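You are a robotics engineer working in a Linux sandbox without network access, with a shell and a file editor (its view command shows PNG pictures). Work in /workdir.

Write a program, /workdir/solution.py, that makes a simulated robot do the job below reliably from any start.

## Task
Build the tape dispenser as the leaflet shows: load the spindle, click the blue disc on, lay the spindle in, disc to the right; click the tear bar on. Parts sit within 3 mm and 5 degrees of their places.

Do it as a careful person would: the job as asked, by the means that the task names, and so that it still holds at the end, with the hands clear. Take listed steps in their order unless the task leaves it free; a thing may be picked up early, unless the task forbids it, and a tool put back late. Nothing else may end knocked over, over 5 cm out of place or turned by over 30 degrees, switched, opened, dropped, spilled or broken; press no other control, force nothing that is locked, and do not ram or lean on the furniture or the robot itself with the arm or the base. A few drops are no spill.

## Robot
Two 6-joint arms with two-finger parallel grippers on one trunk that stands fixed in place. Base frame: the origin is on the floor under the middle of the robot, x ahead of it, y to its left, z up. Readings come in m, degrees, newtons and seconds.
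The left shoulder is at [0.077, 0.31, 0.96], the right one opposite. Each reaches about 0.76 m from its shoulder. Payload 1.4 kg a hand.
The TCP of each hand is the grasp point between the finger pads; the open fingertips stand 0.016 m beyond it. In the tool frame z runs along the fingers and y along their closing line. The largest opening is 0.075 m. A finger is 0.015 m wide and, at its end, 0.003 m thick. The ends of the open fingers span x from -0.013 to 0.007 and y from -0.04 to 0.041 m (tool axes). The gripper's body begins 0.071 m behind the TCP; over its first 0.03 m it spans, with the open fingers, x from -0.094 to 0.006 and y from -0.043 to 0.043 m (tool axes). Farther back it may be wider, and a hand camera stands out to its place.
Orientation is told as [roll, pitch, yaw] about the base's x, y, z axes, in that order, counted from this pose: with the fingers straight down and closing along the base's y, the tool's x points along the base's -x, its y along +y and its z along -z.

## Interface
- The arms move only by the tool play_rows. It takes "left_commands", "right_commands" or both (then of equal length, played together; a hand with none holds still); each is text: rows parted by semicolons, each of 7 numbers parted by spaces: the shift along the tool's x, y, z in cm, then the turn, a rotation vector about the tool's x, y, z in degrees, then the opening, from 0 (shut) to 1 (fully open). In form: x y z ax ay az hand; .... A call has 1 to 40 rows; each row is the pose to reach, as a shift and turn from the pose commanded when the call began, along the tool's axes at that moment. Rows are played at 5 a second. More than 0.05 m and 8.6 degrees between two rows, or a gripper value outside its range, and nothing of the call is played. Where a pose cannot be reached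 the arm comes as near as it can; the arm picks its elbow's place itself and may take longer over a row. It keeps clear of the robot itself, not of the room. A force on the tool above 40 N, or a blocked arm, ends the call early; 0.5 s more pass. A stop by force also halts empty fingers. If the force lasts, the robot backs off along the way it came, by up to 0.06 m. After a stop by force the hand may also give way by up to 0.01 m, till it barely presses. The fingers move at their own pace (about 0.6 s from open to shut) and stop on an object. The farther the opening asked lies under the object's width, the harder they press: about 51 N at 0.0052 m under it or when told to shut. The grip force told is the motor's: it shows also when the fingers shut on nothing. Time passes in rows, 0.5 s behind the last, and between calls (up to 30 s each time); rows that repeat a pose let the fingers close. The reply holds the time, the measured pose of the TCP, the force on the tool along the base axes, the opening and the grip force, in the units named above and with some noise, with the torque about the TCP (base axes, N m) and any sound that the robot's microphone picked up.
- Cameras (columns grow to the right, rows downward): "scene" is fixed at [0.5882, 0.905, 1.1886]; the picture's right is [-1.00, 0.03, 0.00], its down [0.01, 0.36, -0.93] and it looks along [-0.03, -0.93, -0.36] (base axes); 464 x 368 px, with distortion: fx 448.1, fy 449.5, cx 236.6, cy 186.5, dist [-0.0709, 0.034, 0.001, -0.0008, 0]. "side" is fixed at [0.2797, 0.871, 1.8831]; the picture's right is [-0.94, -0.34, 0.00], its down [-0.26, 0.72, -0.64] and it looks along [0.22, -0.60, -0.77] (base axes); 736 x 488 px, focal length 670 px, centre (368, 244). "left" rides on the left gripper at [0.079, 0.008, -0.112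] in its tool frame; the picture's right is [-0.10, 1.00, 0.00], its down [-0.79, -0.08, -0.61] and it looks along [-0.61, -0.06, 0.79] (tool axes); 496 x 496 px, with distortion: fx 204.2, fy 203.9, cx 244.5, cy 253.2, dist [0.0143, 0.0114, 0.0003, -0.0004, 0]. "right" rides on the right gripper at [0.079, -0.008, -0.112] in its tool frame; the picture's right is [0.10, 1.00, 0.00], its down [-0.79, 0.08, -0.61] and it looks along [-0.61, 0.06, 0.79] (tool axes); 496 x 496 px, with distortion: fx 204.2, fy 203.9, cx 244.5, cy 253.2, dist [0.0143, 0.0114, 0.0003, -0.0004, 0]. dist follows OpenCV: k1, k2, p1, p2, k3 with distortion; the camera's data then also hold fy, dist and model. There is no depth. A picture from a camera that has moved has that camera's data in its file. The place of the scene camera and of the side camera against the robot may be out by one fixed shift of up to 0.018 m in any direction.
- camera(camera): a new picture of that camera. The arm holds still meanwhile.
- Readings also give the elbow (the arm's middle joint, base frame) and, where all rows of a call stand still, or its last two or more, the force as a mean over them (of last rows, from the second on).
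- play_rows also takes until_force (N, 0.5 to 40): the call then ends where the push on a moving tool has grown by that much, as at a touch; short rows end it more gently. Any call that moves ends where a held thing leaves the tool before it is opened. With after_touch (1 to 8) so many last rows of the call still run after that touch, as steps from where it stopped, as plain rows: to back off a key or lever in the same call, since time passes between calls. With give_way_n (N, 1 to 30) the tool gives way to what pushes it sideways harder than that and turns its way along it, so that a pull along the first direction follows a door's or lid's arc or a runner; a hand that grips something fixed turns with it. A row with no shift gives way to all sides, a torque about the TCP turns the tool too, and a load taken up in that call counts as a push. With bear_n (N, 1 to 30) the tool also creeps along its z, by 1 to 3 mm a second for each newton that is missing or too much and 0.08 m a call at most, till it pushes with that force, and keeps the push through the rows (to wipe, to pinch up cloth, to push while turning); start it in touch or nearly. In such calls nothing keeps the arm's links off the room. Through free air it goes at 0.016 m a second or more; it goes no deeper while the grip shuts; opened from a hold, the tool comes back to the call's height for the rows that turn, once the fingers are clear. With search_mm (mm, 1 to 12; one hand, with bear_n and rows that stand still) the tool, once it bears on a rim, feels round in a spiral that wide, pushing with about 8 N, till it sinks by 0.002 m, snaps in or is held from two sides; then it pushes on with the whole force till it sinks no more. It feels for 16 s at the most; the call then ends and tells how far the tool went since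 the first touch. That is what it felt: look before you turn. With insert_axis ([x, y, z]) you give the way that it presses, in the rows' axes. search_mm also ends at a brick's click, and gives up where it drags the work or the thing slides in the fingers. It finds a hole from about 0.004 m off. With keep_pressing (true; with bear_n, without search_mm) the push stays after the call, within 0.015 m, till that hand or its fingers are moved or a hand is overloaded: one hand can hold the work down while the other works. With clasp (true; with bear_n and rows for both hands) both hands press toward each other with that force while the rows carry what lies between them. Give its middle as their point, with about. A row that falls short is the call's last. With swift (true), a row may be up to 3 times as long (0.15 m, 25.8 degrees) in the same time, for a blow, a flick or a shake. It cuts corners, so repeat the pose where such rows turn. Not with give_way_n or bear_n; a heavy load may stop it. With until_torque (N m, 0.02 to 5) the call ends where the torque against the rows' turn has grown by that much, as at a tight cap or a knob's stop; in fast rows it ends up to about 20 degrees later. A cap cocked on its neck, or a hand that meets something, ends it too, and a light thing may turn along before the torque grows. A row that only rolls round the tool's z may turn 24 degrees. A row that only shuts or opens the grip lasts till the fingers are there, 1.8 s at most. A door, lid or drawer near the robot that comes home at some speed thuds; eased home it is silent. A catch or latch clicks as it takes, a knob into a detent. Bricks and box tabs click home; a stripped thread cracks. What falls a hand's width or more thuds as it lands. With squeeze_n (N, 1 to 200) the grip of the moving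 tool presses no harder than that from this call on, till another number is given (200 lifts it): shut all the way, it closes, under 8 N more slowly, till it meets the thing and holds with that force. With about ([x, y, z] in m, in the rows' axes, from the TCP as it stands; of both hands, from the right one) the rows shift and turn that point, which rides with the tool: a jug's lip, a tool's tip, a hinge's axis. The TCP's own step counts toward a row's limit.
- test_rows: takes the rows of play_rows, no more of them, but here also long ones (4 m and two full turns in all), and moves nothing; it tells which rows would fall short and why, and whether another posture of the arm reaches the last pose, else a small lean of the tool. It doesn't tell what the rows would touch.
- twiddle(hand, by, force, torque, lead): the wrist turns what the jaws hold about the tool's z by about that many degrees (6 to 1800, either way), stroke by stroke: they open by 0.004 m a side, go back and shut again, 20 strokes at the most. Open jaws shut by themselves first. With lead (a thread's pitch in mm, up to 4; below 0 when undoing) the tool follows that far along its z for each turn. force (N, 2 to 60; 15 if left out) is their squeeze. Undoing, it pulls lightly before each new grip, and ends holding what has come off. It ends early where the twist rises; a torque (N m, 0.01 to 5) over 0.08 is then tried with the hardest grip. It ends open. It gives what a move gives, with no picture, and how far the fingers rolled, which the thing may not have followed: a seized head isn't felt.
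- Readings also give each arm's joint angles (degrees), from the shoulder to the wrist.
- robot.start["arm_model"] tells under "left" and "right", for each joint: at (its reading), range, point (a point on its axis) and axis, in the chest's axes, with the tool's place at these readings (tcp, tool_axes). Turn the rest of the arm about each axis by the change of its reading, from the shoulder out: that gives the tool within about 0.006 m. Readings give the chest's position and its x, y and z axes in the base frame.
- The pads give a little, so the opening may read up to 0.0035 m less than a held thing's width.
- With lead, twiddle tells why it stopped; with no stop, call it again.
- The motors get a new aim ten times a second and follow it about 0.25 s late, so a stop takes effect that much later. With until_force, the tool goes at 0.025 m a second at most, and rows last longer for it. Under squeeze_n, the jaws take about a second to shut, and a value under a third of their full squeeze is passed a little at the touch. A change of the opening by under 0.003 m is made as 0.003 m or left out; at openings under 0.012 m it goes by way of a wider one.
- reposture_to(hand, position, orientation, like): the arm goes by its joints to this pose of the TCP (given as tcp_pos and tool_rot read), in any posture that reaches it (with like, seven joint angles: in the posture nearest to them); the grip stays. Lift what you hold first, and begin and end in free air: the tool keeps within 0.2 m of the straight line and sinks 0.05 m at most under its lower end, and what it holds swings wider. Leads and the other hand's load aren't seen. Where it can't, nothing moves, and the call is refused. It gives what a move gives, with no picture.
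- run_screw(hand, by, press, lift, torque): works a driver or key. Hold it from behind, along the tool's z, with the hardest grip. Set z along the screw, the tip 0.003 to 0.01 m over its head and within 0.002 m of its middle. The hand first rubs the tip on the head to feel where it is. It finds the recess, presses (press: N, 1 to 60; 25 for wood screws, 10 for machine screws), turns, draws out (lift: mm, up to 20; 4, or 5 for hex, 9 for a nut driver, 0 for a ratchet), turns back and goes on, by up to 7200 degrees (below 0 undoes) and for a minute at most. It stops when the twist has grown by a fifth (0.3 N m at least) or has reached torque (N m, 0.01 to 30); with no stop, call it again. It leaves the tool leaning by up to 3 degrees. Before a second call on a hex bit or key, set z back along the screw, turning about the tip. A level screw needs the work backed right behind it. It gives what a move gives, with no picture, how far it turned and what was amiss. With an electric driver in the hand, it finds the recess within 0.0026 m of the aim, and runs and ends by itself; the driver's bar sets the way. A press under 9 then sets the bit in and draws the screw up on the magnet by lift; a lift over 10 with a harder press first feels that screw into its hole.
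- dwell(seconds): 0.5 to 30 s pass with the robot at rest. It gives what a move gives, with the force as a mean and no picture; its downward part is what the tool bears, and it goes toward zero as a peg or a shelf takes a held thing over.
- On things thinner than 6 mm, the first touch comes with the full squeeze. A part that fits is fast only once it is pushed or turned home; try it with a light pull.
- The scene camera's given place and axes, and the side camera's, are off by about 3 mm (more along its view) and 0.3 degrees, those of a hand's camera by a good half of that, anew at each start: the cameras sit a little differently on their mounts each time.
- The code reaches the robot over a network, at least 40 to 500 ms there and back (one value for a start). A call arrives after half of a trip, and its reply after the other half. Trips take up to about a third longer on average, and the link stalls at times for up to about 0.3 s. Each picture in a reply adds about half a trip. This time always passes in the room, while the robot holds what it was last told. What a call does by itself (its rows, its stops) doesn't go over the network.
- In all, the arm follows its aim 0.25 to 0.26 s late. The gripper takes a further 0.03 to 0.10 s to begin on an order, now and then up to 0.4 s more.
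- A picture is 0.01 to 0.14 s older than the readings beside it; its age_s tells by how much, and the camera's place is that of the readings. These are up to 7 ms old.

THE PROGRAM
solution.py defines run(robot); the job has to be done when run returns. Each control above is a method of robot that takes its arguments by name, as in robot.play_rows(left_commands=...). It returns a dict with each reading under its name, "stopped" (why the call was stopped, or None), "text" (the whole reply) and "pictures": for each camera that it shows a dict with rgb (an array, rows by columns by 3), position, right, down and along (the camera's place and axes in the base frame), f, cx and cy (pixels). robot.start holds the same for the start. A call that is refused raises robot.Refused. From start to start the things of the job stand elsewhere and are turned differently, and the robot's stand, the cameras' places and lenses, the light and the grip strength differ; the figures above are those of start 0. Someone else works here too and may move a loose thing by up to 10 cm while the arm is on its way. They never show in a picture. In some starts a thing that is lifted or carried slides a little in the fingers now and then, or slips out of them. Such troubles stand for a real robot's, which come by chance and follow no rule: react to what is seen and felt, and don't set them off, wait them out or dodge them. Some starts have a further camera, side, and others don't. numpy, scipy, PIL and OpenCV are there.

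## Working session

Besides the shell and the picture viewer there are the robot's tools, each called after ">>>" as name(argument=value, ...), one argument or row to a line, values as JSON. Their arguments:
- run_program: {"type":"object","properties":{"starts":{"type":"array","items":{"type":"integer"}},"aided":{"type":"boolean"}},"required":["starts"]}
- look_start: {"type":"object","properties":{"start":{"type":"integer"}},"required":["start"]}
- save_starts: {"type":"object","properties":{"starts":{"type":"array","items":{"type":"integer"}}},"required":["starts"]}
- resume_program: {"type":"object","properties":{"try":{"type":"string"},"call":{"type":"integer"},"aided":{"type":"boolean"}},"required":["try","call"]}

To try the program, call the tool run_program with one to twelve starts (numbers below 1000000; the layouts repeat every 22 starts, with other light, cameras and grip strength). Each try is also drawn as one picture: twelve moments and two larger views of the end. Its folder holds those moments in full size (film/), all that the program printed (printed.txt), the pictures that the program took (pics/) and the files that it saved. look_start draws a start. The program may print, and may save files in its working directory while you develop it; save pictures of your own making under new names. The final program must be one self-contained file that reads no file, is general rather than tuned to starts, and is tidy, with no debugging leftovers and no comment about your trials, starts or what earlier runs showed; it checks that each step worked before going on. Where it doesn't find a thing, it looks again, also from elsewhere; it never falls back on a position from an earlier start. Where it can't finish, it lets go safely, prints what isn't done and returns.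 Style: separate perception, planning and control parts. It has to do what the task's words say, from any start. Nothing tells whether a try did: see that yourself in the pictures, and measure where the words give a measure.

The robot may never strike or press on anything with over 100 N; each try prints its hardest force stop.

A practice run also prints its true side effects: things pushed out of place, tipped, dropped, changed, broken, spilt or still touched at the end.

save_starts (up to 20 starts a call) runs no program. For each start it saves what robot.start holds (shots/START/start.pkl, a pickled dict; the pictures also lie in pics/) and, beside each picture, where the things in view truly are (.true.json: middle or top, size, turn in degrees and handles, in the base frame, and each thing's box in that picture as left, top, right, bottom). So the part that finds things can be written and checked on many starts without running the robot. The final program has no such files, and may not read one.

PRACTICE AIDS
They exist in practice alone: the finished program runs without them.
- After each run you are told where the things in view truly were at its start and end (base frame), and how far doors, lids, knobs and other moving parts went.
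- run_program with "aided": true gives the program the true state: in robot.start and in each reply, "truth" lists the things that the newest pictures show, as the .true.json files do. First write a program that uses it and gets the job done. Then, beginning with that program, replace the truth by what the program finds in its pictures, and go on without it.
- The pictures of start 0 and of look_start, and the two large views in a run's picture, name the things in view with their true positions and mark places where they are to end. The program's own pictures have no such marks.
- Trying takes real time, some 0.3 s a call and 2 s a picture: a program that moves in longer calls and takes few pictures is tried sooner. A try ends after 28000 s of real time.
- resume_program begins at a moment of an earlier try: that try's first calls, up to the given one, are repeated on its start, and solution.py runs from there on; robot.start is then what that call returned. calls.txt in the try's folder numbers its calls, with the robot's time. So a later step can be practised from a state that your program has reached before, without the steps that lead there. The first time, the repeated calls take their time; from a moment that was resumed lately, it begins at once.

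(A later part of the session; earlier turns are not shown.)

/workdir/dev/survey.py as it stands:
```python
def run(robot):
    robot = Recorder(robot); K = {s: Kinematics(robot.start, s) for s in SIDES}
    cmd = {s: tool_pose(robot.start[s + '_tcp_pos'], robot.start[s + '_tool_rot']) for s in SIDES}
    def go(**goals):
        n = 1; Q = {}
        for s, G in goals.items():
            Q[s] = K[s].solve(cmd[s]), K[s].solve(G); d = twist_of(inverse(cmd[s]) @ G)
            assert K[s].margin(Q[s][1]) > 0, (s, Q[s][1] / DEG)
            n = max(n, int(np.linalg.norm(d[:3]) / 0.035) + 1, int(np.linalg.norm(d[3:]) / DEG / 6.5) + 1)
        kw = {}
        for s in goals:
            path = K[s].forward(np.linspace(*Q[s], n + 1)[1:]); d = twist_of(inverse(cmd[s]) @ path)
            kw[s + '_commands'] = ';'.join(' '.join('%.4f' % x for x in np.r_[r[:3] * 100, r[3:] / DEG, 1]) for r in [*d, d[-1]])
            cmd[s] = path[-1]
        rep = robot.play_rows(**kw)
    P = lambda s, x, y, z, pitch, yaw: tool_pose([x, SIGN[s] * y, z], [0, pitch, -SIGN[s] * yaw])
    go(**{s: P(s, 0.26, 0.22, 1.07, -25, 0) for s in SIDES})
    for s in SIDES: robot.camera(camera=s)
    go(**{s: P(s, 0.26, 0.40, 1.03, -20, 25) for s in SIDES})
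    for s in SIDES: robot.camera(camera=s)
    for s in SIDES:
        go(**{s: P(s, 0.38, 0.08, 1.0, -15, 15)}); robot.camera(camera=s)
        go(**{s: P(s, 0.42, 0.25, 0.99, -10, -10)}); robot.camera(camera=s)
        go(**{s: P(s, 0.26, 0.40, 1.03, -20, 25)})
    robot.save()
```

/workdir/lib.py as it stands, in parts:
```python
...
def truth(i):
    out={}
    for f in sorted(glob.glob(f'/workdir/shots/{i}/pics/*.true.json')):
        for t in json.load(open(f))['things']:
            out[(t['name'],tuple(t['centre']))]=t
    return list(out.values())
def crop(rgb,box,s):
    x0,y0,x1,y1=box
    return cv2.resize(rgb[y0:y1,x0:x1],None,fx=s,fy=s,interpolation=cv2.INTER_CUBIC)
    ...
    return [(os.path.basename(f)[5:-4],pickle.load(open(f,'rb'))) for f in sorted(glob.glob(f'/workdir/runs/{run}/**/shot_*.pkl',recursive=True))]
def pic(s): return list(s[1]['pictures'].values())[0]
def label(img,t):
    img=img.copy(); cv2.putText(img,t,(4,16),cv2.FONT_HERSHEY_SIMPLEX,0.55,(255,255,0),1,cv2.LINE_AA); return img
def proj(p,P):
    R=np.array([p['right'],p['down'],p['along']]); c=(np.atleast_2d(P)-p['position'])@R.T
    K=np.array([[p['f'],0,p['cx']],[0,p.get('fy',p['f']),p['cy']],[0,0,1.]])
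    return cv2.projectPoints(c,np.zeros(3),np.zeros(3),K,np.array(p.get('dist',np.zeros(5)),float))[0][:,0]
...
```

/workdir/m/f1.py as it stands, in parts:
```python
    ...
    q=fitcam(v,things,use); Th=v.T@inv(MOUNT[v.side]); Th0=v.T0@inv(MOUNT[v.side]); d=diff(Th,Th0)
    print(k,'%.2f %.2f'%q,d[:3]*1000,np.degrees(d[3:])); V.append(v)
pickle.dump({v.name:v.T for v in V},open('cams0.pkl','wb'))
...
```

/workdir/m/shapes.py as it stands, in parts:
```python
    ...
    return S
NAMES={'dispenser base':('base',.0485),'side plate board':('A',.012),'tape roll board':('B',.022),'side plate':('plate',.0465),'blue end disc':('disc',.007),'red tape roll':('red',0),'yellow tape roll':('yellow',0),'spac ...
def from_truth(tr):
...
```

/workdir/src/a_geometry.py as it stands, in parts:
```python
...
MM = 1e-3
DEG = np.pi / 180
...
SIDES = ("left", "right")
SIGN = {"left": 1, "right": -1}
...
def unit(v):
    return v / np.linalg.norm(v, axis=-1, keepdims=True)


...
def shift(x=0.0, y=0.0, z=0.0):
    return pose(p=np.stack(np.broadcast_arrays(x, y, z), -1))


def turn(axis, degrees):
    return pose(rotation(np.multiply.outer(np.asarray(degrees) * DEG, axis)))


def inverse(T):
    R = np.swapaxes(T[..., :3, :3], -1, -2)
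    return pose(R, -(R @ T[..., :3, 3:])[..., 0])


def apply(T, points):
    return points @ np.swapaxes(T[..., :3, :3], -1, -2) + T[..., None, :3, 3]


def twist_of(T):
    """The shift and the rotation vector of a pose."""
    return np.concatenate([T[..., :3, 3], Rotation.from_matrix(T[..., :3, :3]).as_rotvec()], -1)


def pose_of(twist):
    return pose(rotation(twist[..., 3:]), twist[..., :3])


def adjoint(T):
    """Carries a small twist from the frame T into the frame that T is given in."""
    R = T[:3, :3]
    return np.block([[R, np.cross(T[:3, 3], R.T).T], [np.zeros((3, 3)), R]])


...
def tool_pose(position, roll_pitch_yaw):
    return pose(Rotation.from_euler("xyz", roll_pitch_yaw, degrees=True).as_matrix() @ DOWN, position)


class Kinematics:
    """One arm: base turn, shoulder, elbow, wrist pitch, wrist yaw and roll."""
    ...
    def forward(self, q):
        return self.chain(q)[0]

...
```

View /workdir/v/a.png

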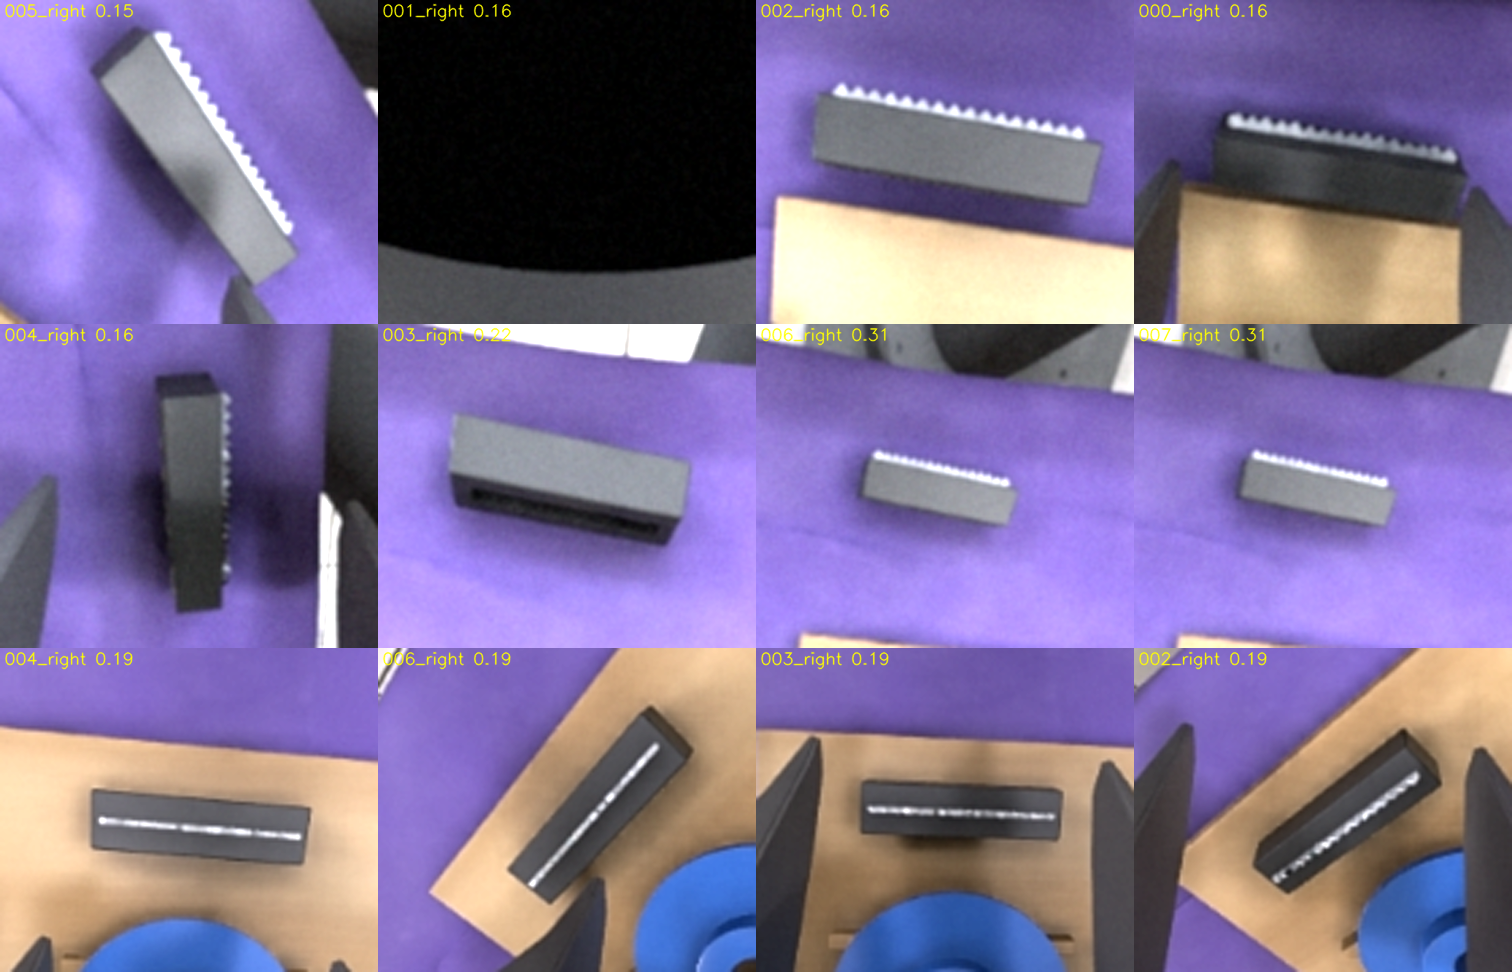

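```bash
cd /workdir; cat > src/b_models.py <<'EOF'


CLOTH, WOOD, GREEN, BLUE, RED, YELLOW, CREAM, BLACK, GREY, STEEL, HAND = range(11)
FAR = 9.0


class Polytope:
    def __init__(self, corners):
        self.corners = np.array(corners, float) * MM
        planes = np.unique(np.round(ConvexHull(self.corners).equations, 7), axis=0)
        self.normals, self.offsets = planes[:, :3], -planes[:, 3:]

    def span(self, eye, rays):
        """Where each ray enters and leaves."""
        slope = self.normals @ rays.T + 1e-12
        reach = (self.offsets - self.normals @ eye[:, None]) / slope
        return np.where(slope < 0, reach, -FAR).max(0), np.where(slope > 0, reach, FAR).min(0)

    def distance(self, points):
        return (self.normals @ points.T - self.offsets).max(0)


class Cylinder:
    def __init__(self, diameter, low, high, at):
        self.at, self.radius, self.low, self.high = np.array(at) * MM, diameter / 2 * MM, low * MM, high * MM
        self.corners = np.array([[*(self.at - self.radius), self.low], [*(self.at + self.radius), self.high]])

    def span(self, eye, rays):
        offset = eye[:2] - self.at
        a, b = rays[:, 0] ** 2 + rays[:, 1] ** 2 + 1e-12, rays[:, :2] @ offset
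        square = b * b - a * (offset @ offset - self.radius**2)
        half = np.sqrt(np.maximum(square, 0))
        caps = (np.array([[self.low], [self.high]]) - eye[2]) / (rays[:, 2] + 1e-12)
        enter = np.where(square > 0, np.maximum((-b - half) / a, caps.min(0)), FAR)
        return enter, np.minimum((-b + half) / a, caps.max(0))

    def distance(self, points):
        outward = np.hypot(*(points[:, :2] - self.at).T) - self.radius
        return np.maximum(outward, np.maximum(self.low - points[:, 2], points[:, 2] - self.high))


class Shape:
    """Coloured solids with holes, built from sizes in mm. A piece without colour is a hole in the last solid."""

    def __init__(self):
        self.solids, self.lines, self.circles, self.walls = [], [], [], []
        self.low, self.high = np.full(3, FAR), np.full(3, -FAR)

    def add(self, piece, colour):
        if colour is None:
            self.solids[-1][2].append(piece)
        else:
            self.solids.append((piece, colour, []))
            self.low, self.high = np.minimum(self.low, piece.corners.min(0)), np.maximum(self.high, piece.corners.max(0))
        return self

    def prism(self, outline, low, high, colour=None, axis=2, edges=True):
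        bottom, top = (np.insert(np.array(outline, float), axis, level, 1) for level in (low, high))
        if edges:
            ends = np.r_[np.roll(bottom, 1, 0), np.roll(top, 1, 0), top]
            self.lines += list(np.stack([np.r_[bottom, top, bottom], ends], 1) * MM)
        return self.add(Polytope(np.r_[bottom, top]), colour)

    def box(self, x, y, length, width, low, high, colour=None, edges=True):
        outline = [(x + i * length / 2, y + j * width / 2) for i, j in ((-1, -1), (1, -1), (1, 1), (-1, 1))]
        return self.prism(outline, low, high, colour, edges=edges)

    def cylinder(self, diameter, low, high, colour=None, at=(0, 0), rims=(True, True)):
        piece = Cylinder(diameter, low, high, at)
        self.circles += [(*piece.at, z, piece.radius) for z, rim in zip((piece.low, piece.high), rims) if rim]
        if colour is not None and rims[0]:
            self.walls.append(piece)
        return self.add(piece, colour)

    @property
    def middle(self):
        return (self.low + self.high) / 2

    @property
    def radius(self):
        return np.linalg.norm(self.high - self.low) / 2

    def cast(self, eye, rays):
        """The range and the colour at which each ray first meets the shape."""
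        ranges, colours = np.full(len(rays), FAR), np.full(len(rays), CLOTH)
        for piece, colour, holes in self.solids:
            enter, leave = piece.span(eye, rays)
            for hole in holes:
                first, last = hole.span(eye, rays)
                enter = np.where((first <= enter + 1e-6) & (last > enter), last, enter)
            hit = (enter < leave - 1e-6) & (enter > 0) & (enter < ranges)
            ranges[hit], colours[hit] = enter[hit], colour
        return ranges, colours

    def distance(self, points):
        """A lower bound of each point's distance from the shape; negative inside."""
        nearest = np.full(len(points), FAR)
        for piece, _, holes in self.solids:
            gap = piece.distance(points)
            for hole in holes:
                gap = np.maximum(gap, -hole.distance(points))
            nearest = np.minimum(nearest, gap)
        return nearest

    def edges(self, spacing, eye=None):
        """Points along the edges with their directions; given an eye, also along the outlines of round walls."""
        lines = list(self.lines)
        for wall in self.walls if eye is not None else ():
            toward = eye[:2] - wall.at
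            spread = np.arccos(min(1, wall.radius / np.linalg.norm(toward)))
            for angle in np.arctan2(toward[1], toward[0]) + np.array([-spread, spread]):
                foot = wall.at + wall.radius * np.array([np.cos(angle), np.sin(angle)])
                lines.append(np.array([(*foot, wall.low), (*foot, wall.high)]))
        points, directions = [np.zeros((0, 3))], [np.zeros((0, 3))]
        for start, end in lines:
            count = round(np.linalg.norm(end - start) / spacing)
            points.append(start + np.outer((np.arange(count) + 0.5) / max(count, 1), end - start))
            directions.append(np.tile(end - start, (count, 1)))
        for *centre, radius in self.circles:
            angle = np.linspace(0, 2 * np.pi, round(2 * np.pi * radius / spacing), endpoint=False)
            points.append(centre + radius * np.c_[np.cos(angle), np.sin(angle), 0 * angle])
            directions.append(np.c_[-np.sin(angle), np.cos(angle), 0 * angle])
        return np.concatenate(points), unit(np.concatenate(directions))


class Kind:
    """A sort of thing: its shape, the turns that leave it the same, and the ways in which it can lie."""

    def __init__(self, shape, colour, symmetry, tilts=((X, 0),)):
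        self.shape, self.colour, self.symmetry = shape, colour, symmetry
        self.round = len(symmetry) > 2
        self.outline = shape.edges(6 * MM)[0]
        self.rests = [turn(axis, degrees) for axis, degrees in tilts]
        for rest in self.rests:
            rest[2, 3] = -apply(rest, self.outline)[:, 2].min()
            rest[:2, 3] = -(rest[:3, :3] @ shape.middle)[:2]
        cloud = np.random.default_rng(0).uniform(shape.low - 0.012, shape.high + 0.012, (6000, 3))
        gap = shape.distance(cloud)
        self.inside, self.shell = cloud[gap < -0.5 * MM][:60], cloud[(gap > 5 * MM) & (gap < 12 * MM)][:90]


# The base's x runs from its post to its back, so the dispenser's right is -y.
SLOT_X, SLOT_Y, SLOT_FLOOR, BASE_TOP = 35, 48.5, 8, 30
POST_X, POST_TOP, RIDGE_TOP = -88, 88, 97
BOARD_TOP, HOLDER_X, HOLDER_Y, HOLDER_TOP = 8, 70, 28, 24
SOCKET, SOCKET_TOP, KEY_DEPTH = (-60, -60), 43.7, 9
PLATE_TOP, NOTCH_FLOOR = 93, 70
KEY_FOOT, FLANGE_TOP, DRUM_TOP, BOSS_TOP, SPINDLE_TOP, PIN = 26, 38.5, 99.8, 114, 139, 12
BAR_TOP, BLADE_TOP = 15, 19.5


def base_shape():
    shape = Shape().box(0, 0, 210, 132, 2, BASE_TOP, GREEN)
    for side in (-1, 1):
        shape.box(SLOT_X, side * SLOT_Y, 57.4, 8.8, SLOT_FLOOR, BASE_TOP)
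    shape.box(POST_X, 0, 22, 70, BASE_TOP, POST_TOP, GREEN).box(POST_X, 0, 5.6, 57.4, POST_TOP, RIDGE_TOP, GREEN)
    return shape.box(POST_X - 11.1, 0, 0.2, 60, 45, 75.5, STEEL)


def plate_board_shape():
    shape = Shape().box(0, 0, 240, 150, 1.5, BOARD_TOP, WOOD).box(HOLDER_X, 0, 70, 100, BOARD_TOP, HOLDER_TOP, WOOD)
    for side in (-1, 1):
        shape.box(-20 + side * 24.2, 0, 5, 92, BOARD_TOP, 16, WOOD)
    return shape


def roll_board_shape():
    shape = Shape().box(0, 0, 250, 240, 1.5, BOARD_TOP, WOOD).box(*SOCKET, 49.4, 49.4, BOARD_TOP, SOCKET_TOP, WOOD)
    shape.box(*SOCKET, 25.3, 25.3, SOCKET_TOP - KEY_DEPTH, SOCKET_TOP)
    shape.cylinder(13.5, BOARD_TOP, SOCKET_TOP - KEY_DEPTH, at=SOCKET)
    for x, y in ((-60, 60), (65, 60), (65, -60)):
        for side in (-1, 1):
            shape.box(x + side * 24.2, y, 5, 100, BOARD_TOP, 16, WOOD)
    return shape


def plate_shape():
    def mirrored(half):
        return half + [(-x, z) for x, z in half[::-1]]

    shape = Shape().prism(mirrored([(28, 0), (28, 38), (20.3, PLATE_TOP)]), -4, 4, GREY, axis=1)
    shape.prism(mirrored([(10.5, PLATE_TOP), (6.5, PLATE_TOP - 7)]), -4, 4, axis=1)
    return shape.prism(mirrored([(6.5, PLATE_TOP - 7), (6.5, NOTCH_FLOOR + 3), (3.2, NOTCH_FLOOR)]), -4, 4, axis=1)


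def spindle_shape():
    shape = Shape().cylinder(PIN, 0, KEY_FOOT, STEEL).cylinder(28, KEY_FOOT, 35.5, CREAM, rims=(False, False))
    shape.cylinder(90, 35.5, FLANGE_TOP, CREAM).cylinder(73.5, FLANGE_TOP, 96, CREAM, rims=(True, False))
    shape.cylinder(69.6, 96, DRUM_TOP, CREAM, rims=(False, True)).cylinder(17.4, DRUM_TOP, BOSS_TOP, CREAM)
    return shape.cylinder(PIN, BOSS_TOP, SPINDLE_TOP, STEEL)


def roll_shape(colour):
    shape = Shape().cylinder(97, -12, 12, colour).cylinder(80.5, -12, 12)
    return shape.cylinder(80.5, -12, 12, WOOD, rims=(False, False)).cylinder(76, -12, 12)


def disc_shape():
    shape = Shape().cylinder(90, 0, 4, BLUE).cylinder(19, 0, 4, rims=(False, False))
    return shape.cylinder(42, 4, 14, BLUE).cylinder(19, 0, 14)


def bar_shape():
    shape = Shape().box(0, 0, 18, 70, 0, BAR_TOP, BLACK).box(0, 0, 6.6, 58.4, 0, RIDGE_TOP - POST_TOP)
    return shape.box(0, 0, 1.2, 64, BAR_TOP, BLADE_TOP, STEEL, edges=False)


ONCE, TWICE, ROUND = turn(Z, [0]), turn(Z, [0, 180]), turn(Z, np.arange(0, 360, 15))
RING = np.r_[ROUND, turn(X, 180) @ ROUND]
PLATE = Kind(plate_shape(), GREY, TWICE, ((X, 0), (X, 90)))
KINDS = {
    "base": Kind(base_shape(), GREEN, ONCE),
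    "plate board": Kind(plate_board_shape(), WOOD, ONCE),
    "roll board": Kind(roll_board_shape(), WOOD, ONCE),
    "spindle": Kind(spindle_shape(), CREAM, ROUND, ((X, 0), (X, 99))),
    "red roll": Kind(roll_shape(RED), RED, RING, ((X, 0), (X, 90))),
    "yellow roll": Kind(roll_shape(YELLOW), YELLOW, RING, ((X, 0), (X, 90))),
    "disc": Kind(disc_shape(), BLUE, ROUND, ((X, 0), (X, 180))),
    "first plate": PLATE,
    "second plate": PLATE,
    "spacer": Kind(Shape().cylinder(92, -5, 5, BLACK).cylinder(76, -5, 5), BLACK, RING),
    "tear bar": Kind(bar_shape(), BLACK, TWICE, ((Y, 0), (Y, 90), (Y, 180))),
}
FIXTURES = ("base", "plate board", "roll board")

# A finger from its tip up, in mm along the tool's z: its back, its far edge (x), and its near face (x).
FULL_OPENING, FINGER_TIP, FINGER_FRONT = 0.075, 16, 7
FINGER_BACK = np.array([(16, 2.5), (4, 5), (-8, 8.5), (-22, 14), (-36, 20), (-54, 25)])
FINGER_EDGE = np.array([(16, -5), (2, -12), (-21, -29), (-48, -50), (-63, -62)])


def finger_profile(table, z):
    return np.interp(-z, -table[:, 0], table[:, 1])


def hand_shape(opening, side):
    """What the hand hides from the cameras, a little enlarged."""
    shape, half = Shape(), opening / 2 / MM
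    section = [(9, 6, 18), (-9, 6, 18), (9, 27, -52), (-58, 27, -52), (9, 27, -76), (-72, 27, -76)]
    for k in (-1, 1):
        shape.add(Polytope([(x, k * (half + y), z) for x, back, z in section for y in (-2, back)]), HAND)
    shape.box(-15, SIGN[side] * (half - 17), 48, 42, -78, -62, HAND, edges=False)
    return shape.box(-44, 0, 106, 90, -92, -73, HAND, edges=False).box(-44, 0, 64, 64, -200, -92, HAND, edges=False)


def finger_outline():
    """The open fingers' outline as the hand's own camera sees it, each line with the finger on its left."""
    shape, half = Shape(), FULL_OPENING / 2 / MM
    back = [(FINGER_FRONT, half + y, z) for z, y in FINGER_BACK]
    edge = [(x, half, z) for z, x in FINGER_EDGE[:-1]]
    for k in (-1, 1):
        for path in (np.array(back[::-1]), np.array(edge)):
            path = (path * (1, k, 1))[::k] * MM
            shape.lines += list(np.stack([path[:-1], path[1:]], 1))
    return shape


def hand_spheres(opening):
    """The hand as spheres (x, y, z, radius) for clearance checks."""
    half, spheres = opening / 2 / MM, []
    for z in (16, 12, 8, 4, 0, -5, -11, -18, -26, -35, -45, -55, -65):
        far, slack = finger_profile(FINGER_EDGE, z), max(0, -z / 20)
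        for x in np.linspace(far, FINGER_FRONT, 2 + int((FINGER_FRONT - far) / (5 - z / 6))):
            spheres += [(x, k * (half + y), z, slack) for k in (-1, 1) for y in (0, finger_profile(FINGER_BACK, z))]
    spheres += [(x, y, -78, 13) for x in np.linspace(-84, -4, 6) for y in np.linspace(-36, 36, 5)]
    spheres += [(-44, 0, z, 38) for z in (-115, -140, -166)] + [(84, 0, -120, 26), (45, 0, -125, 24), (10, 0, -120, 24)]
    return np.array(spheres) * MM
EOF
cat > src/c_filter.py <<'EOF'


# ======================================================================================
# Perception
# ======================================================================================

TABLE_HEIGHT = 0.75


def spread(shift_mm, turn_degrees):
    """Standard deviations of a twist."""
    return np.r_[np.broadcast_to(shift_mm, 3) * MM, np.broadcast_to(turn_degrees, 3) * DEG]


class Node:
    """A frame that rides on its parent. Its error is a small twist in its own axes."""

    def __init__(self, parent, local, slot):
        self.parent, self.local, self.slot = parent, local, slot

    def basis(self):
        return np.eye(6)

    def nudge(self, step):
        self.local = self.local @ pose_of(step)


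class Joints(Node):
    """The frame at the end of an arm. Its error is an offset in each joint's reading."""

    def __init__(self, parent, kinematics, slot):
        super().__init__(parent, pose(), slot)
        self.kinematics, self.angles, self.offsets = kinematics, np.zeros(6), np.zeros(6)

    def basis(self):
        jacobian = self.kinematics.jacobian(self.angles + self.offsets, self.local[:3, 3])
        return np.kron(np.eye(2), self.local[:3, :3].T) @ jacobian

    def nudge(self, step):
        self.offsets = self.offsets + step
        self.local = self.kinematics.forward(self.angles + self.offsets)


class Scene:
    """Where the things, the hands and their cameras are, with one covariance for all (a Kalman filter)."""

    JOINT_OFFSET, ROOT, MOUNT = 2.5 * DEG, spread(2, 0.3), spread(2, 0.2)
    SAG, SAG_RANGE = spread(1.5, 0.3), 1.5  # what offsets don't explain, and over how many radians it changes

    def __init__(self, start):
        self.nodes, self.found, self.opening = {}, set(), dict.fromkeys(SIDES, FULL_OPENING)
        self.kinematics = {side: Kinematics(start, side) for side in SIDES}
        deviations = []

        def add(name, kind, parent, local, deviation):
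            self.nodes[name] = kind(parent, local, slice(6 * len(self.nodes), 6 * len(self.nodes) + 6))
            deviations.append(np.broadcast_to(deviation, 6))

        add("table", Node, None, shift(z=TABLE_HEIGHT), spread((0, 0, 3), (0.1, 0.1, 0)))
        for side in SIDES:
            mount = pose(np.array([[0, -0.788, -0.608], [0.9952, 0, 0], [0, -0.611, 0.7917]]))
            mount[:3, :3] += SIGN[side] * np.array([[-0.0976, 0, 0], [0, -0.0773, -0.0596], [0, 0, 0]])
            mount[:3, 3] = 0.0790, SIGN[side] * 0.0078, -0.1122
            add(side + " root", Node, None, pose(), self.ROOT)
            add(side + " joints", Joints, side + " root", self.kinematics[side], self.JOINT_OFFSET)
            add(side, Node, side + " joints", pose(), self.SAG)
            add(side + " camera", Node, side, pose_of(twist_of(mount)), self.MOUNT)
        self.mounts = {side: self.nodes[side + " camera"].local for side in SIDES}
        for name in KINDS:
            add(name, Node, "table", pose(), 0)
        self.covariance = np.diag(np.concatenate(deviations) ** 2)

    def pose(self, name):
        if name is None:
            return pose()
        return self.pose(self.nodes[name].parent) @ self.nodes[name].local

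    def relative(self, name, to):
        return inverse(self.pose(to)) @ self.pose(name)

    def ancestors(self, name):
        parent = self.nodes[name].parent
        return [] if parent is None else [parent] + self.ancestors(parent)

    def riders(self, name):
        """The thing and all that rides on it."""
        return [other for other in KINDS if other in self.found and name in [other] + self.ancestors(other)]

    def sensitivity(self, name, to):
        """How the filter's errors add up to the error of one frame against another, in the first one's axes."""
        rows, own = np.zeros((6, len(self.covariance))), inverse(self.pose(name))
        for sign, end in ((1, name), (-1, to)):
            for link in [end] + self.ancestors(end):
                node = self.nodes[link]
                rows[:, node.slot] += sign * adjoint(own @ self.pose(link)) @ node.basis()
        return rows

    def uncertainty(self, name, to):
        rows = self.sensitivity(name, to)
        return rows @ self.covariance @ rows.T

    def nudge(self, step):
        for node in self.nodes.values():
            node.nudge(step[node.slot])

    def save(self):
        return {name: dict(vars(node)) for name, node in self.nodes.items()}, self.covariance.copy(), set(self.found)

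    def restore(self, saved):
        for name, values in saved[0].items():
            vars(self.nodes[name]).update(values)
        self.covariance, self.found = saved[1].copy(), set(saved[2])

    def read_arm(self, side, angles):
        """Takes an arm's new joint readings."""
        joints, hand = self.nodes[side + " joints"], self.nodes[side]
        keep = np.exp(-np.linalg.norm(angles - joints.angles) / self.SAG_RANGE)
        joints.angles = angles
        joints.nudge(0)
        hand.local = pose_of(keep * twist_of(hand.local))
        self.covariance[hand.slot] *= keep
        self.covariance[:, hand.slot] *= keep
        self.loosen(side, self.SAG * np.sqrt(1 - keep**2))

    def angles_for(self, side, tool):
        """The joint readings at which the hand truly has this pose."""
        end = inverse(self.pose(side + " root")) @ tool @ inverse(self.nodes[side].local)
        return self.kinematics[side].solve(end) - self.nodes[side + " joints"].offsets

    def hand_at(self, side, angles):
        end = self.kinematics[side].forward(angles + self.nodes[side + " joints"].offsets)
        return self.pose(side + " root") @ end @ self.nodes[side].local

    def loosen(self, name, deviation):
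        """The frame may have moved by about that much."""
        slot = self.nodes[name].slot
        self.covariance[slot, slot] += np.diag(deviation**2)

    def put(self, name, parent, local, deviation):
        """Starts a thing's estimate afresh."""
        node = self.nodes[name]
        node.parent, node.local = parent, local
        self.covariance[node.slot] = self.covariance[:, node.slot] = 0
        self.loosen(name, deviation)
        self.found.add(name)

    def attach(self, name, parent):
        """From now on the thing rides on this parent."""
        node, change = self.nodes[name], np.eye(len(self.covariance))
        change[node.slot] = self.sensitivity(name, parent)
        node.local, node.parent = self.relative(name, parent), parent
        self.covariance = change @ self.covariance @ change.T

    def constrain(self, rows, errors, deviations):
        """Takes in measurements: rows times the filter's error equal errors, within deviations."""
        gain = self.covariance @ rows.T
        gain = gain @ np.linalg.inv(rows @ gain + np.diag(np.square(deviations)))
        self.nudge(gain @ errors)
        self.covariance = self.covariance - gain @ rows @ self.covariance
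EOF
cat > src/d_vision.py <<'EOF'


# Ranges of log(red / green), log(blue / green) and log(green), after balancing the picture on the cloth.
COLOUR_RANGES = {
    CLOTH: ((0.08, 0.33), (0.36, 0.9), (0, 6)),
    WOOD: ((0.125, 0.38), (-0.6, -0.195), (0, 6)),
    GREEN: ((-2, -0.25), (-0.45, 0.12), (0, 6)),
    BLUE: ((-2, -0.08), (0.25, 1.2), (0, 6)),
    RED: ((0.36, 3), (-0.35, 0.3), (0, 6)),
    YELLOW: ((0.0, 0.5), (-4, -0.55), (0, 6)),
    CREAM: ((-0.04, 0.115), (-0.25, -0.02), (4.6, 6)),
    BLACK: ((-0.1, 0.12), (-0.17, 0.22), (0, 4.8)),
    GREY: ((-0.1, 0.1), (-0.12, 0.2), (3.8, 5.5)),
    STEEL: ((-0.1, 0.12), (-0.2, 0.2), (4.2, 6)),
    HAND: ((-0.12, 0.12), (-0.17, 0.17), (0, 5)),
}
CLOTH_RGB = np.array([96, 78, 136], "f4")


def colour_maps(rgb):
    """For each pixel and each colour, how well they agree (0 to 1)."""

    def features(image):
        logs = np.log(np.maximum(image, 0) + 6)
        return logs[..., 0] - logs[..., 1], logs[..., 2] - logs[..., 1], logs[..., 1]

    def agreement(values, ranges):
        depth = np.min([np.minimum(v - low, high - v) for v, (low, high) in zip(values, ranges)], 0)
        return np.clip(depth / 0.04 + 0.5, 0, 1)

    smooth = cv2.GaussianBlur(rgb, (0, 0), 0.7)
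    cloth = agreement(features(smooth), COLOUR_RANGES[CLOTH]) > 0.5
    if cloth.sum() > 2000:
        gain = CLOTH_RGB / np.median(smooth[cloth], 0)
        smooth = smooth * gain / gain[1]
    values = features(smooth)
    return np.stack([agreement(values, COLOUR_RANGES[colour]) for colour in range(HAND + 1)], -1).astype("f4")


def camera_pose(picture):
    axes = np.array([picture["right"], picture["down"], picture["along"]]).T
    return pose(Rotation.from_matrix(axes).as_matrix(), picture["position"])


class View:
    """An undistorted picture of a hand camera. Points and rays are in the camera's axes."""

    def __init__(self, picture, side, scene):
        self.side, self.camera = side, side + " camera"
        self.focal = np.array([picture["f"], picture.get("fy", picture["f"])])
        self.centre = np.array([picture["cx"], picture["cy"]])
        self.size = np.array(picture["rgb"].shape[1::-1])
        matrix = np.r_[np.c_[np.diag(self.focal), self.centre], [Z]]
        maps = cv2.initUndistortRectifyMap(matrix, np.array(picture.get("dist", np.zeros(5)), float), None, matrix,
                                           tuple(self.size), cv2.CV_32FC1)
        self.rgb = cv2.remap(picture["rgb"].astype("f4"), *maps, cv2.INTER_CUBIC, borderMode=cv2.BORDER_REPLICATE)
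        self.colours = colour_maps(self.rgb)
        self.hands = {hand: hand_shape(scene.opening[hand], hand) for hand in SIDES}
        self.own_hand = self.render([(self.hands[side], scene.relative(side, self.camera))])

    def project(self, points):
        return points[..., :2] / np.maximum(points[..., 2:], 1e-3) * self.focal + self.centre

    def rays(self, pixels):
        return unit(np.c_[(pixels - self.centre) / self.focal, np.ones(len(pixels))])

    def shows(self, pixels, border=0):
        return ((pixels >= border) & (pixels <= self.size - 1 - border)).all(-1)

    def lookup(self, image, pixels):
        column, row = np.moveaxis(np.clip(np.round(pixels), 0, self.size - 1).astype(int), -1, 0)
        return image[row, column]

    def cast(self, bodies, rays):
        """The range, the colour and the body's number where each ray first meets one of the bodies."""
        ranges, colours, owners = np.full(len(rays), FAR), np.full(len(rays), CLOTH), np.full(len(rays), -1)
        for number, (shape, T) in enumerate(bodies):
            middle = T[:3, :3] @ shape.middle + T[:3, 3]
            outside = middle @ middle - shape.radius**2
            near = np.flatnonzero(rays @ middle > (np.sqrt(outside) if outside > 0 else -FAR))
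            if len(near):
                reach, colour = shape.cast(-T[:3, 3] @ T[:3, :3], rays[near] @ T[:3, :3])
                first = reach < ranges[near]
                ranges[near[first]], colours[near[first]], owners[near[first]] = reach[first], colour[first], number
        return ranges, colours, owners

    def render(self, bodies, step=3):
        """A mask of the pixels that the bodies cover."""
        rows, columns = np.mgrid[1:self.size[1]:step, 1:self.size[0]:step]
        covered = self.cast(bodies, self.rays(np.c_[columns.ravel(), rows.ravel()]))[2] >= 0
        mask = np.kron(covered.reshape(rows.shape), np.ones((step, step), bool))
        return np.pad(mask, (0, step), "edge")[:self.size[1], :self.size[0]]


class Edges:
    """Points on the edges of one frame's shape, with the places in the picture that may belong to each."""

    def __init__(self, name, points, pixels, normals, behind, ahead, outward):
        self.name, self.points, self.pixels, self.normals = name, points, pixels, normals
        self.behind, self.ahead, self.outward = behind, ahead, outward
        self.places = self.merits = None

    def keep(self, chosen):
        fields = self.points, self.pixels, self.normals, self.behind, self.ahead, self.outward
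        return Edges(self.name, *(field[chosen] for field in fields))

    def search(self, view, reach, avoid):
        """Looks along each normal for steps in the picture, best with the expected colours on either side."""
        steps = np.arange(-reach - 3, reach + 3.01, 0.5)
        grid = (self.pixels[:, None] + steps[:, None] * self.normals[:, None]).astype("f4")
        along = (self.normals[:, None, ::-1] * (1, -1)).astype("f4")
        profile = sum(cv2.remap(view.rgb, grid + k * along, None, cv2.INTER_CUBIC, borderMode=cv2.BORDER_REPLICATE)
                      for k in (-1, 0, 1)) / 3
        slope, expected, peak = np.zeros((3,) + profile.shape[:2])
        slope[:, 2:-2] = np.linalg.norm(profile[:, 4:] + profile[:, 3:-1] - profile[:, 1:-3] - profile[:, :-4], axis=2) / 3
        colours, each = view.lookup(view.colours, grid), np.arange(len(grid))
        behind, ahead = colours[each, :, self.behind], colours[each, :, self.ahead]
        change = np.maximum(behind[:, :-8] - behind[:, 8:], 0) + np.maximum(ahead[:, 8:] - ahead[:, :-8], 0)
        crease = np.maximum(behind[:, :-8], behind[:, 8:]) / 2
        expected[:, 4:-4] = np.where((self.behind != self.ahead)[:, None], change**2 / 4, crease) + 0.02
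        peak[:, 6:-6] = (slope[:, 6:-6] >= slope[:, 5:-7]) & (slope[:, 6:-6] > slope[:, 7:-5])
        merit = peak * expected * slope**2 / (slope**2 + 64) * ~view.lookup(avoid, grid)
        best = np.clip(np.argsort(-merit, 1)[:, :4], 1, len(steps) - 2)
        before, at, after = (slope[each[:, None], best + k] for k in (-1, 0, 1))
        fraction = np.clip(0.5 * (before - after) / np.minimum(before - 2 * at + after, -1e-6), -0.5, 0.5)
        self.places = steps[best] + fraction / 2 + np.sum(self.normals * self.pixels, 1)[:, None]
        self.merits = merit[each[:, None], best]
        return self

    def pull(self, pixels, width):
        """How far each point is drawn along its normal, and how surely (0 to 1)."""
        gaps = self.places - np.sum(self.normals * pixels, 1)[:, None]
        weights = self.merits * np.exp(-0.5 * (gaps / width) ** 2)
        total = weights.sum(1)
        return (weights * gaps).sum(1) / (total + 1e-12), total / (total + 0.1)


class Fit:
    """Fits the scene to the edges in one picture. The filter's covariance changes only at commit."""

    STAGES = ((30, (14, 10, 7, 5)), (10, (5, 3.5, 2.5, 1.8)), (3, (1.4, 1.0, 0.7, 0.7)))
    FINGERS = finger_outline()

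    def __init__(self, scene, view):
        self.scene, self.view = scene, view
        self.moved = np.zeros(len(scene.covariance))
        self.information = np.zeros_like(scene.covariance)

    def save(self):
        return self.scene.save(), self.moved.copy()

    def restore(self, saved):
        self.scene.restore(saved[0])
        self.moved = saved[1].copy()

    def put(self, name, parent, local, deviation):
        self.scene.put(name, parent, local, deviation)
        self.moved[self.scene.nodes[name].slot] = 0

    def bodies(self):
        scene, view = self.scene, self.view
        shapes = {name: KINDS[name].shape for name in KINDS if name in scene.found} | view.hands
        return {name: (shape, scene.relative(name, view.camera)) for name, shape in shapes.items()}

    def in_picture(self, shape, T, spacing):
        """A shape's edge points within the picture: in its own axes, as pixels, their normals and ranges."""
        eye = -T[:3, 3] @ T[:3, :3]
        points, directions = shape.edges(spacing * np.linalg.norm(eye - shape.middle) / self.view.focal[0], eye)
        seen = apply(T, points)
        pixels = self.view.project(seen)
        along = self.view.project(apply(T, points + 1e-4 * directions)) - pixels + 1e-12
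        good = (seen[:, 2] > 0.03) & self.view.shows(pixels, 4)
        return points[good], pixels[good], unit(along[good, ::-1] * (1, -1)), np.linalg.norm(seen[good], axis=1)

    def edges(self, name, bodies, creases):
        """The thing's edges that should be in sight."""
        points, pixels, normals, ranges = self.in_picture(*bodies[name], 3)
        beside = pixels + np.multiply.outer((-0.02, 0.02, -1.5, 1.5, -3.5, 3.5), normals)
        hits = self.view.cast(list(bodies.values()), self.view.rays(beside.reshape(-1, 2)))
        reach, colours, owners = (field.reshape(6, -1) for field in hits)
        seen = (reach[:2].max(0) > ranges - 0.4 * MM) & (np.abs(reach[:2] - ranges).min(0) < MM)
        own = owners == list(bodies).index(name)
        plain = (colours[2:] == colours[2]).all(0)
        useful = (colours[2:4] != HAND).all(0) & ((colours[2] != colours[3]) | (plain & creases))
        edges = Edges(name, points, pixels, normals, colours[2], colours[3], 1.0 * own[2] - own[3])
        return edges.keep(seen & useful)

    def finger_edges(self):
        points, directions = self.FINGERS.edges(2 * MM)
        T = self.scene.relative(self.view.side, self.view.camera)
        pixels = self.view.project(apply(T, points))
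        normals = unit((self.view.project(apply(T, points + 1e-4 * directions)) - pixels)[:, ::-1] * (1, -1))
        ahead = self.view.lookup(self.view.colours, pixels + 6 * normals).argmax(1)
        edges = Edges(self.view.side, points, pixels, normals, np.full(len(points), HAND), ahead, np.ones(len(points)))
        return edges.keep(ahead <= CREAM)

    def equations(self, edges, width):
        """What the edges say on the twist of their frame against the camera."""
        T = self.scene.relative(edges.name, self.view.camera)
        seen = apply(T, edges.points)
        gaps, sureness = edges.pull(self.view.project(seen), width)
        scaled = edges.normals * self.view.focal / seen[:, 2:]
        slope = np.c_[scaled, -np.sum(scaled * seen[:, :2], 1) / seen[:, 2]] @ T[:3, :3]
        rows = np.c_[slope, np.cross(edges.points, slope), edges.outward]
        weights = sureness / (width**2 * (1 + sureness.sum() / 100))
        matrix, vector = rows.T @ (rows * weights[:, None]), rows.T @ (weights * gaps)
        # An outline may look wider or narrower all round by a fraction of a pixel.
        share = matrix[:6, 6] / (matrix[6, 6] + 0.3**-2)
        return matrix[:6, :6] - np.outer(share, matrix[6, :6]), vector[:6] - share * vector[6]

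    def solve(self, found, widths):
        scene = self.scene
        rows = [scene.sensitivity(edges.name, self.view.camera) for edges in found]
        for width in widths:
            self.information, pull = np.zeros_like(scene.covariance), np.zeros_like(self.moved)
            for edges, row in zip(found, rows):
                matrix, vector = self.equations(edges, width)
                self.information += row.T @ matrix @ row
                pull += row.T @ vector
            moved = np.linalg.solve(np.eye(len(pull)) + scene.covariance @ self.information,
                                    scene.covariance @ (pull + self.information @ self.moved))
            scene.nudge(moved - self.moved)
            self.moved = moved

    def run(self, names, first_stage=1, fingers=False):
        """Draws the things onto their edges, from coarse to fine."""
        for reach, widths in self.STAGES[first_stage:]:
            bodies = self.bodies()
            found = [self.edges(name, bodies, creases=reach < 5) for name in names]
            found = [edges.search(self.view, reach, self.view.own_hand) for edges in found if len(edges.points) > 5]
            if fingers and len((edges := self.finger_edges()).points) > 20:
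                found.append(edges.search(self.view, min(reach, 10), np.zeros_like(self.view.own_hand)))
            self.solve(found, widths)

    def support(self, name, creases=False):
        """How many of the thing's edge points should be in sight, and which share of them is."""
        edges = self.edges(name, self.bodies(), creases)
        if not len(edges.points):
            return 0, 0.0
        sureness = edges.search(self.view, 3, self.view.own_hand).pull(edges.pixels, 0.8)[1]
        return len(sureness), sureness.mean()

    def commit(self):
        covariance = self.scene.covariance
        covariance = np.linalg.solve(np.eye(len(covariance)) + covariance @ self.information, covariance)
        self.scene.covariance = (covariance + covariance.T) / 2
EOF
cat > dev/dl.py <<'EOF'
import sys, glob, pickle, types, time
sys.path.insert(0,'/workdir')
import lib
from lib import save, grid, label, crop
exec(compile(''.join(open(f).read() for f in sorted(glob.glob('/workdir/src/*.py'))),'/workdir/v/all.py','exec'))
open('/workdir/v/all.py','w').write(''.join(open(f).read() for f in sorted(glob.glob('/workdir/src/*.py'))))
np.set_printoptions(precision=2,suppress=True,linewidth=200)
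U=np.array([1000]*3+[1/DEG]*3)
def survey(i): return pickle.load(open(glob.glob(f'/workdir/runs/00[78]_start{i}/log.pkl')[0],'rb'))
def pics(L): return [list(r['pictures'].items())[0] for n,k,r in L if n=='camera']
TN={'dispenser base':('base',.0485),'side plate board':('plate board',.012),'tape roll board':('roll board',.022),'side plate':('plate',.0465),'blue end disc':('disc',.007),'red tape roll':('red roll',0),'yellow tape roll':('yellow roll',0),'spacer ring':('spacer',0),'tape spindle':('spindle',.0695),'tear bar':('tear bar',.0075)}
def true_poses(tr):
    out={}
    for t in tr:
        if t['name'] in TN:
            n,h=TN[t['name']]
            if n=='plate': n='second plate' if 'first plate' in out else 'first plate'
            R=turn(Z,t['yaw']+90)
            if n=='tear bar' and t['tilt']>60: R=R@turn(Y,90)
            T=pose(p=t['centre'])@R@shift(z=-h)
            if n in FIXTURES: T[2,3]=0.75
            out[n]=(T,t['tilt'])
    return out
def overlay(fit,box=None,s=1,text='',gain=1):
    v=fit.view; box=box or (0,0,*v.size); im=np.clip(crop(v.rgb,box,s)*gain,0,255).astype('u1'); B=fit.bodies()
    for e in [fit.edges(n,B,True) for n in B if n in KINDS]+([fit.finger_edges()] if fit.scene.opening[v.side]>0.074 else []):
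        for p,a,b in zip((e.pixels-box[:2]+.5)*s-.5,e.behind,e.ahead):
            cv2.circle(im,tuple(np.round(p*8).astype(int)),4 if s<2 else 7,(0,255,255) if a!=b else (255,0,255),-1,cv2.LINE_AA,3)
    return label(im,text)
def set_arm(sc,side,p): sc.read_arm(side,sc.kinematics[side].solve(camera_pose(p)@inverse(sc.mounts[side])))
def new_scene(start):
    sc=Scene(start)
    for s in SIDES: sc.read_arm(s,sc.kinematics[s].solve(tool_pose(start[s+'_tcp_pos'],start[s+'_tool_rot'])))
    return sc
EOF
cat > dev/t1.py <<'EOF'
from dl import *
M={s:[] for s in SIDES}
for i in range(40):
    st=lib.st(i); sc=new_scene(st)
    for s in SIDES: M[s].append(twist_of(inverse(sc.mounts[s])@inverse(tool_pose(st[s+'_tcp_pos'],st[s+'_tool_rot']))@camera_pose(st['pictures'][s]))*U)
for s in SIDES: print(np.mean(M[s],0),np.std(M[s],0))
ims=[]
for i in (0,5):
    L=survey(i); sc=new_scene(L[0][2]); TP=true_poses(lib.truth(i))
    for n,(T,tilt) in TP.items(): sc.put(n,'table',inverse(sc.pose('table'))@T,spread(.5,.3) if tilt==0 else spread(2,10))
    for j,(side,p) in enumerate(pics(L)):
        set_arm(sc,side,p); t=time.time(); f=Fit(sc,View(p,side,sc)); t1=time.time(); f.run(list(KINDS),0,True); t2=time.time()
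        print(j,side,'%.2f %.2f'%(t1-t,t2-t1),' '.join('%d:%.2f'%f.support(n) for n in KINDS),twist_of(inverse(sc.mounts[side])@sc.nodes[side+' camera'].local)*U); f.commit()
        if j in(0,6): ims.append(overlay(f,(0,0,496,360),1.6))
save('a',grid(ims,2))
EOF
cd dev; python t1.py
```

```text
[-0.11 -0.02  0.06 -0.09 -0.01 -0.01] [0.38 0.31 0.25 0.05 0.05 0.06]
[ 0.04  0.08 -0.13 -0.09 -0.03  0.  ] [0.38 0.29 0.26 0.06 0.05 0.05]
0 left 0.06 0.15 122:0.84 57:0.79 102:0.76 74:0.73 126:0.81 91:0.73 42:0.71 22:0.43 22:0.48 66:0.76 11:0.71 [ 0.14  0.57 -0.09  0.01  0.01  0.01]
1 right 0.04 0.15 133:0.86 112:0.86 89:0.78 70:0.76 52:0.69 75:0.81 63:0.71 38:0.80 32:0.85 39:0.79 32:0.72 [-0.55  0.56  0.05  0.02  0.01  0.01]
2 left 0.04 0.14 76:0.83 55:0.81 125:0.73 12:0.88 130:0.81 78:0.67 33:0.69 0:0.00 6:0.56 67:0.64 18:0.70 [ 0.98  1.32  1.37 -0.21  0.08  0.03]
3 right 0.03 0.14 67:0.86 140:0.79 61:0.79 34:0.81 69:0.67 6:0.66 57:0.76 28:0.81 28:0.82 0:0.00 32:0.80 [-1.37  1.36  1.93 -0.06  0.01  0.06]
4 left 0.03 0.17 153:0.86 93:0.80 156:0.78 108:0.73 132:0.81 122:0.78 55:0.72 7:0.75 17:0.48 68:0.83 32:0.72 [ 1.08  1.54  1.24 -0.24  0.09  0.04]
5 left 0.04 0.13 67:0.83 1:0.70 188:0.83 104:0.71 160:0.81 146:0.82 0:0.00 0:0.00 0:0.00 69:0.84 0:0.00 [ 0.27  1.2   0.62 -0.24  0.06  0.04]
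6 right 0.03 0.16 207:0.83 184:0.85 107:0.79 79:0.75 103:0.73 51:0.79 82:0.73 32:0.85 35:0.52 0:0.00 44:0.83 [-1.26  1.89  1.26 -0.05  0.03  0.06]
7 right 0.03 0.14 168:0.87 180:0.88 41:0.78 13:0.62 0:0.00 0:0.00 87:0.73 22:0.77 50:0.87 41:0.78 56:0.87 [-1.13  2.21  0.21 -0.11  0.01  0.02]
0 left 0.04 0.15 108:0.84 57:0.79 115:0.80 90:0.76 130:0.81 113:0.68 39:0.73 21:0.41 24:0.35 48:0.83 11:0.76 [-0.04  0.21 -0.13 -0.    0.    0.01]
1 right 0.04 0.15 111:0.80 120:0.76 87:0.75 69:0.78 44:0.57 70:0.77 67:0.67 43:0.85 36:0.86 55:0.85 21:0.84 [-0.05  0.05 -0.01 -0.    0.01 -0.01]
2 left 0.03 0.15 40:0.84 63:0.76 138:0.77 46:0.85 136:0.83 116:0.74 39:0.73 8:0.52 29:0.39 48:0.72 17:0.69 [ 0.16 -0.01 -0.5  -0.07  0.03  0.03]
3 right 0.04 0.14 50:0.79 157:0.82 63:0.73 55:0.76 48:0.57 20:0.62 61:0.74 28:0.83 30:0.83 13:0.76 18:0.81 [-0.19 -0.06 -0.07 -0.04 -0.04 -0.05]
4 left 0.03 0.18 186:0.82 116:0.82 163:0.80 110:0.75 63:0.65 125:0.78 52:0.76 27:0.61 30:0.43 89:0.84 27:0.74 [ 0.09  0.18 -0.6  -0.07  0.04  0.05]
5 left 0.03 0.14 90:0.83 2:0.00 179:0.82 112:0.71 149:0.82 157:0.78 0:0.00 0:0.00 0:0.00 105:0.85 0:0.00 [-0.52  0.44 -0.51 -0.08  0.03  0.06]
6 right 0.03 0.17 162:0.81 144:0.80 134:0.79 91:0.79 102:0.66 96:0.75 85:0.72 43:0.87 38:0.59 38:0.90 22:0.51 [-0.06  0.05 -0.11 -0.02  0.02 -0.02]
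7 right 0.03 0.12 148:0.81 122:0.84 33:0.70 0:0.00 0:0.00 0:0.00 88:0.73 48:0.85 57:0.87 35:0.82 44:0.85 [ 0.48  0.2  -0.12 -0.04  0.01 -0.04]
```

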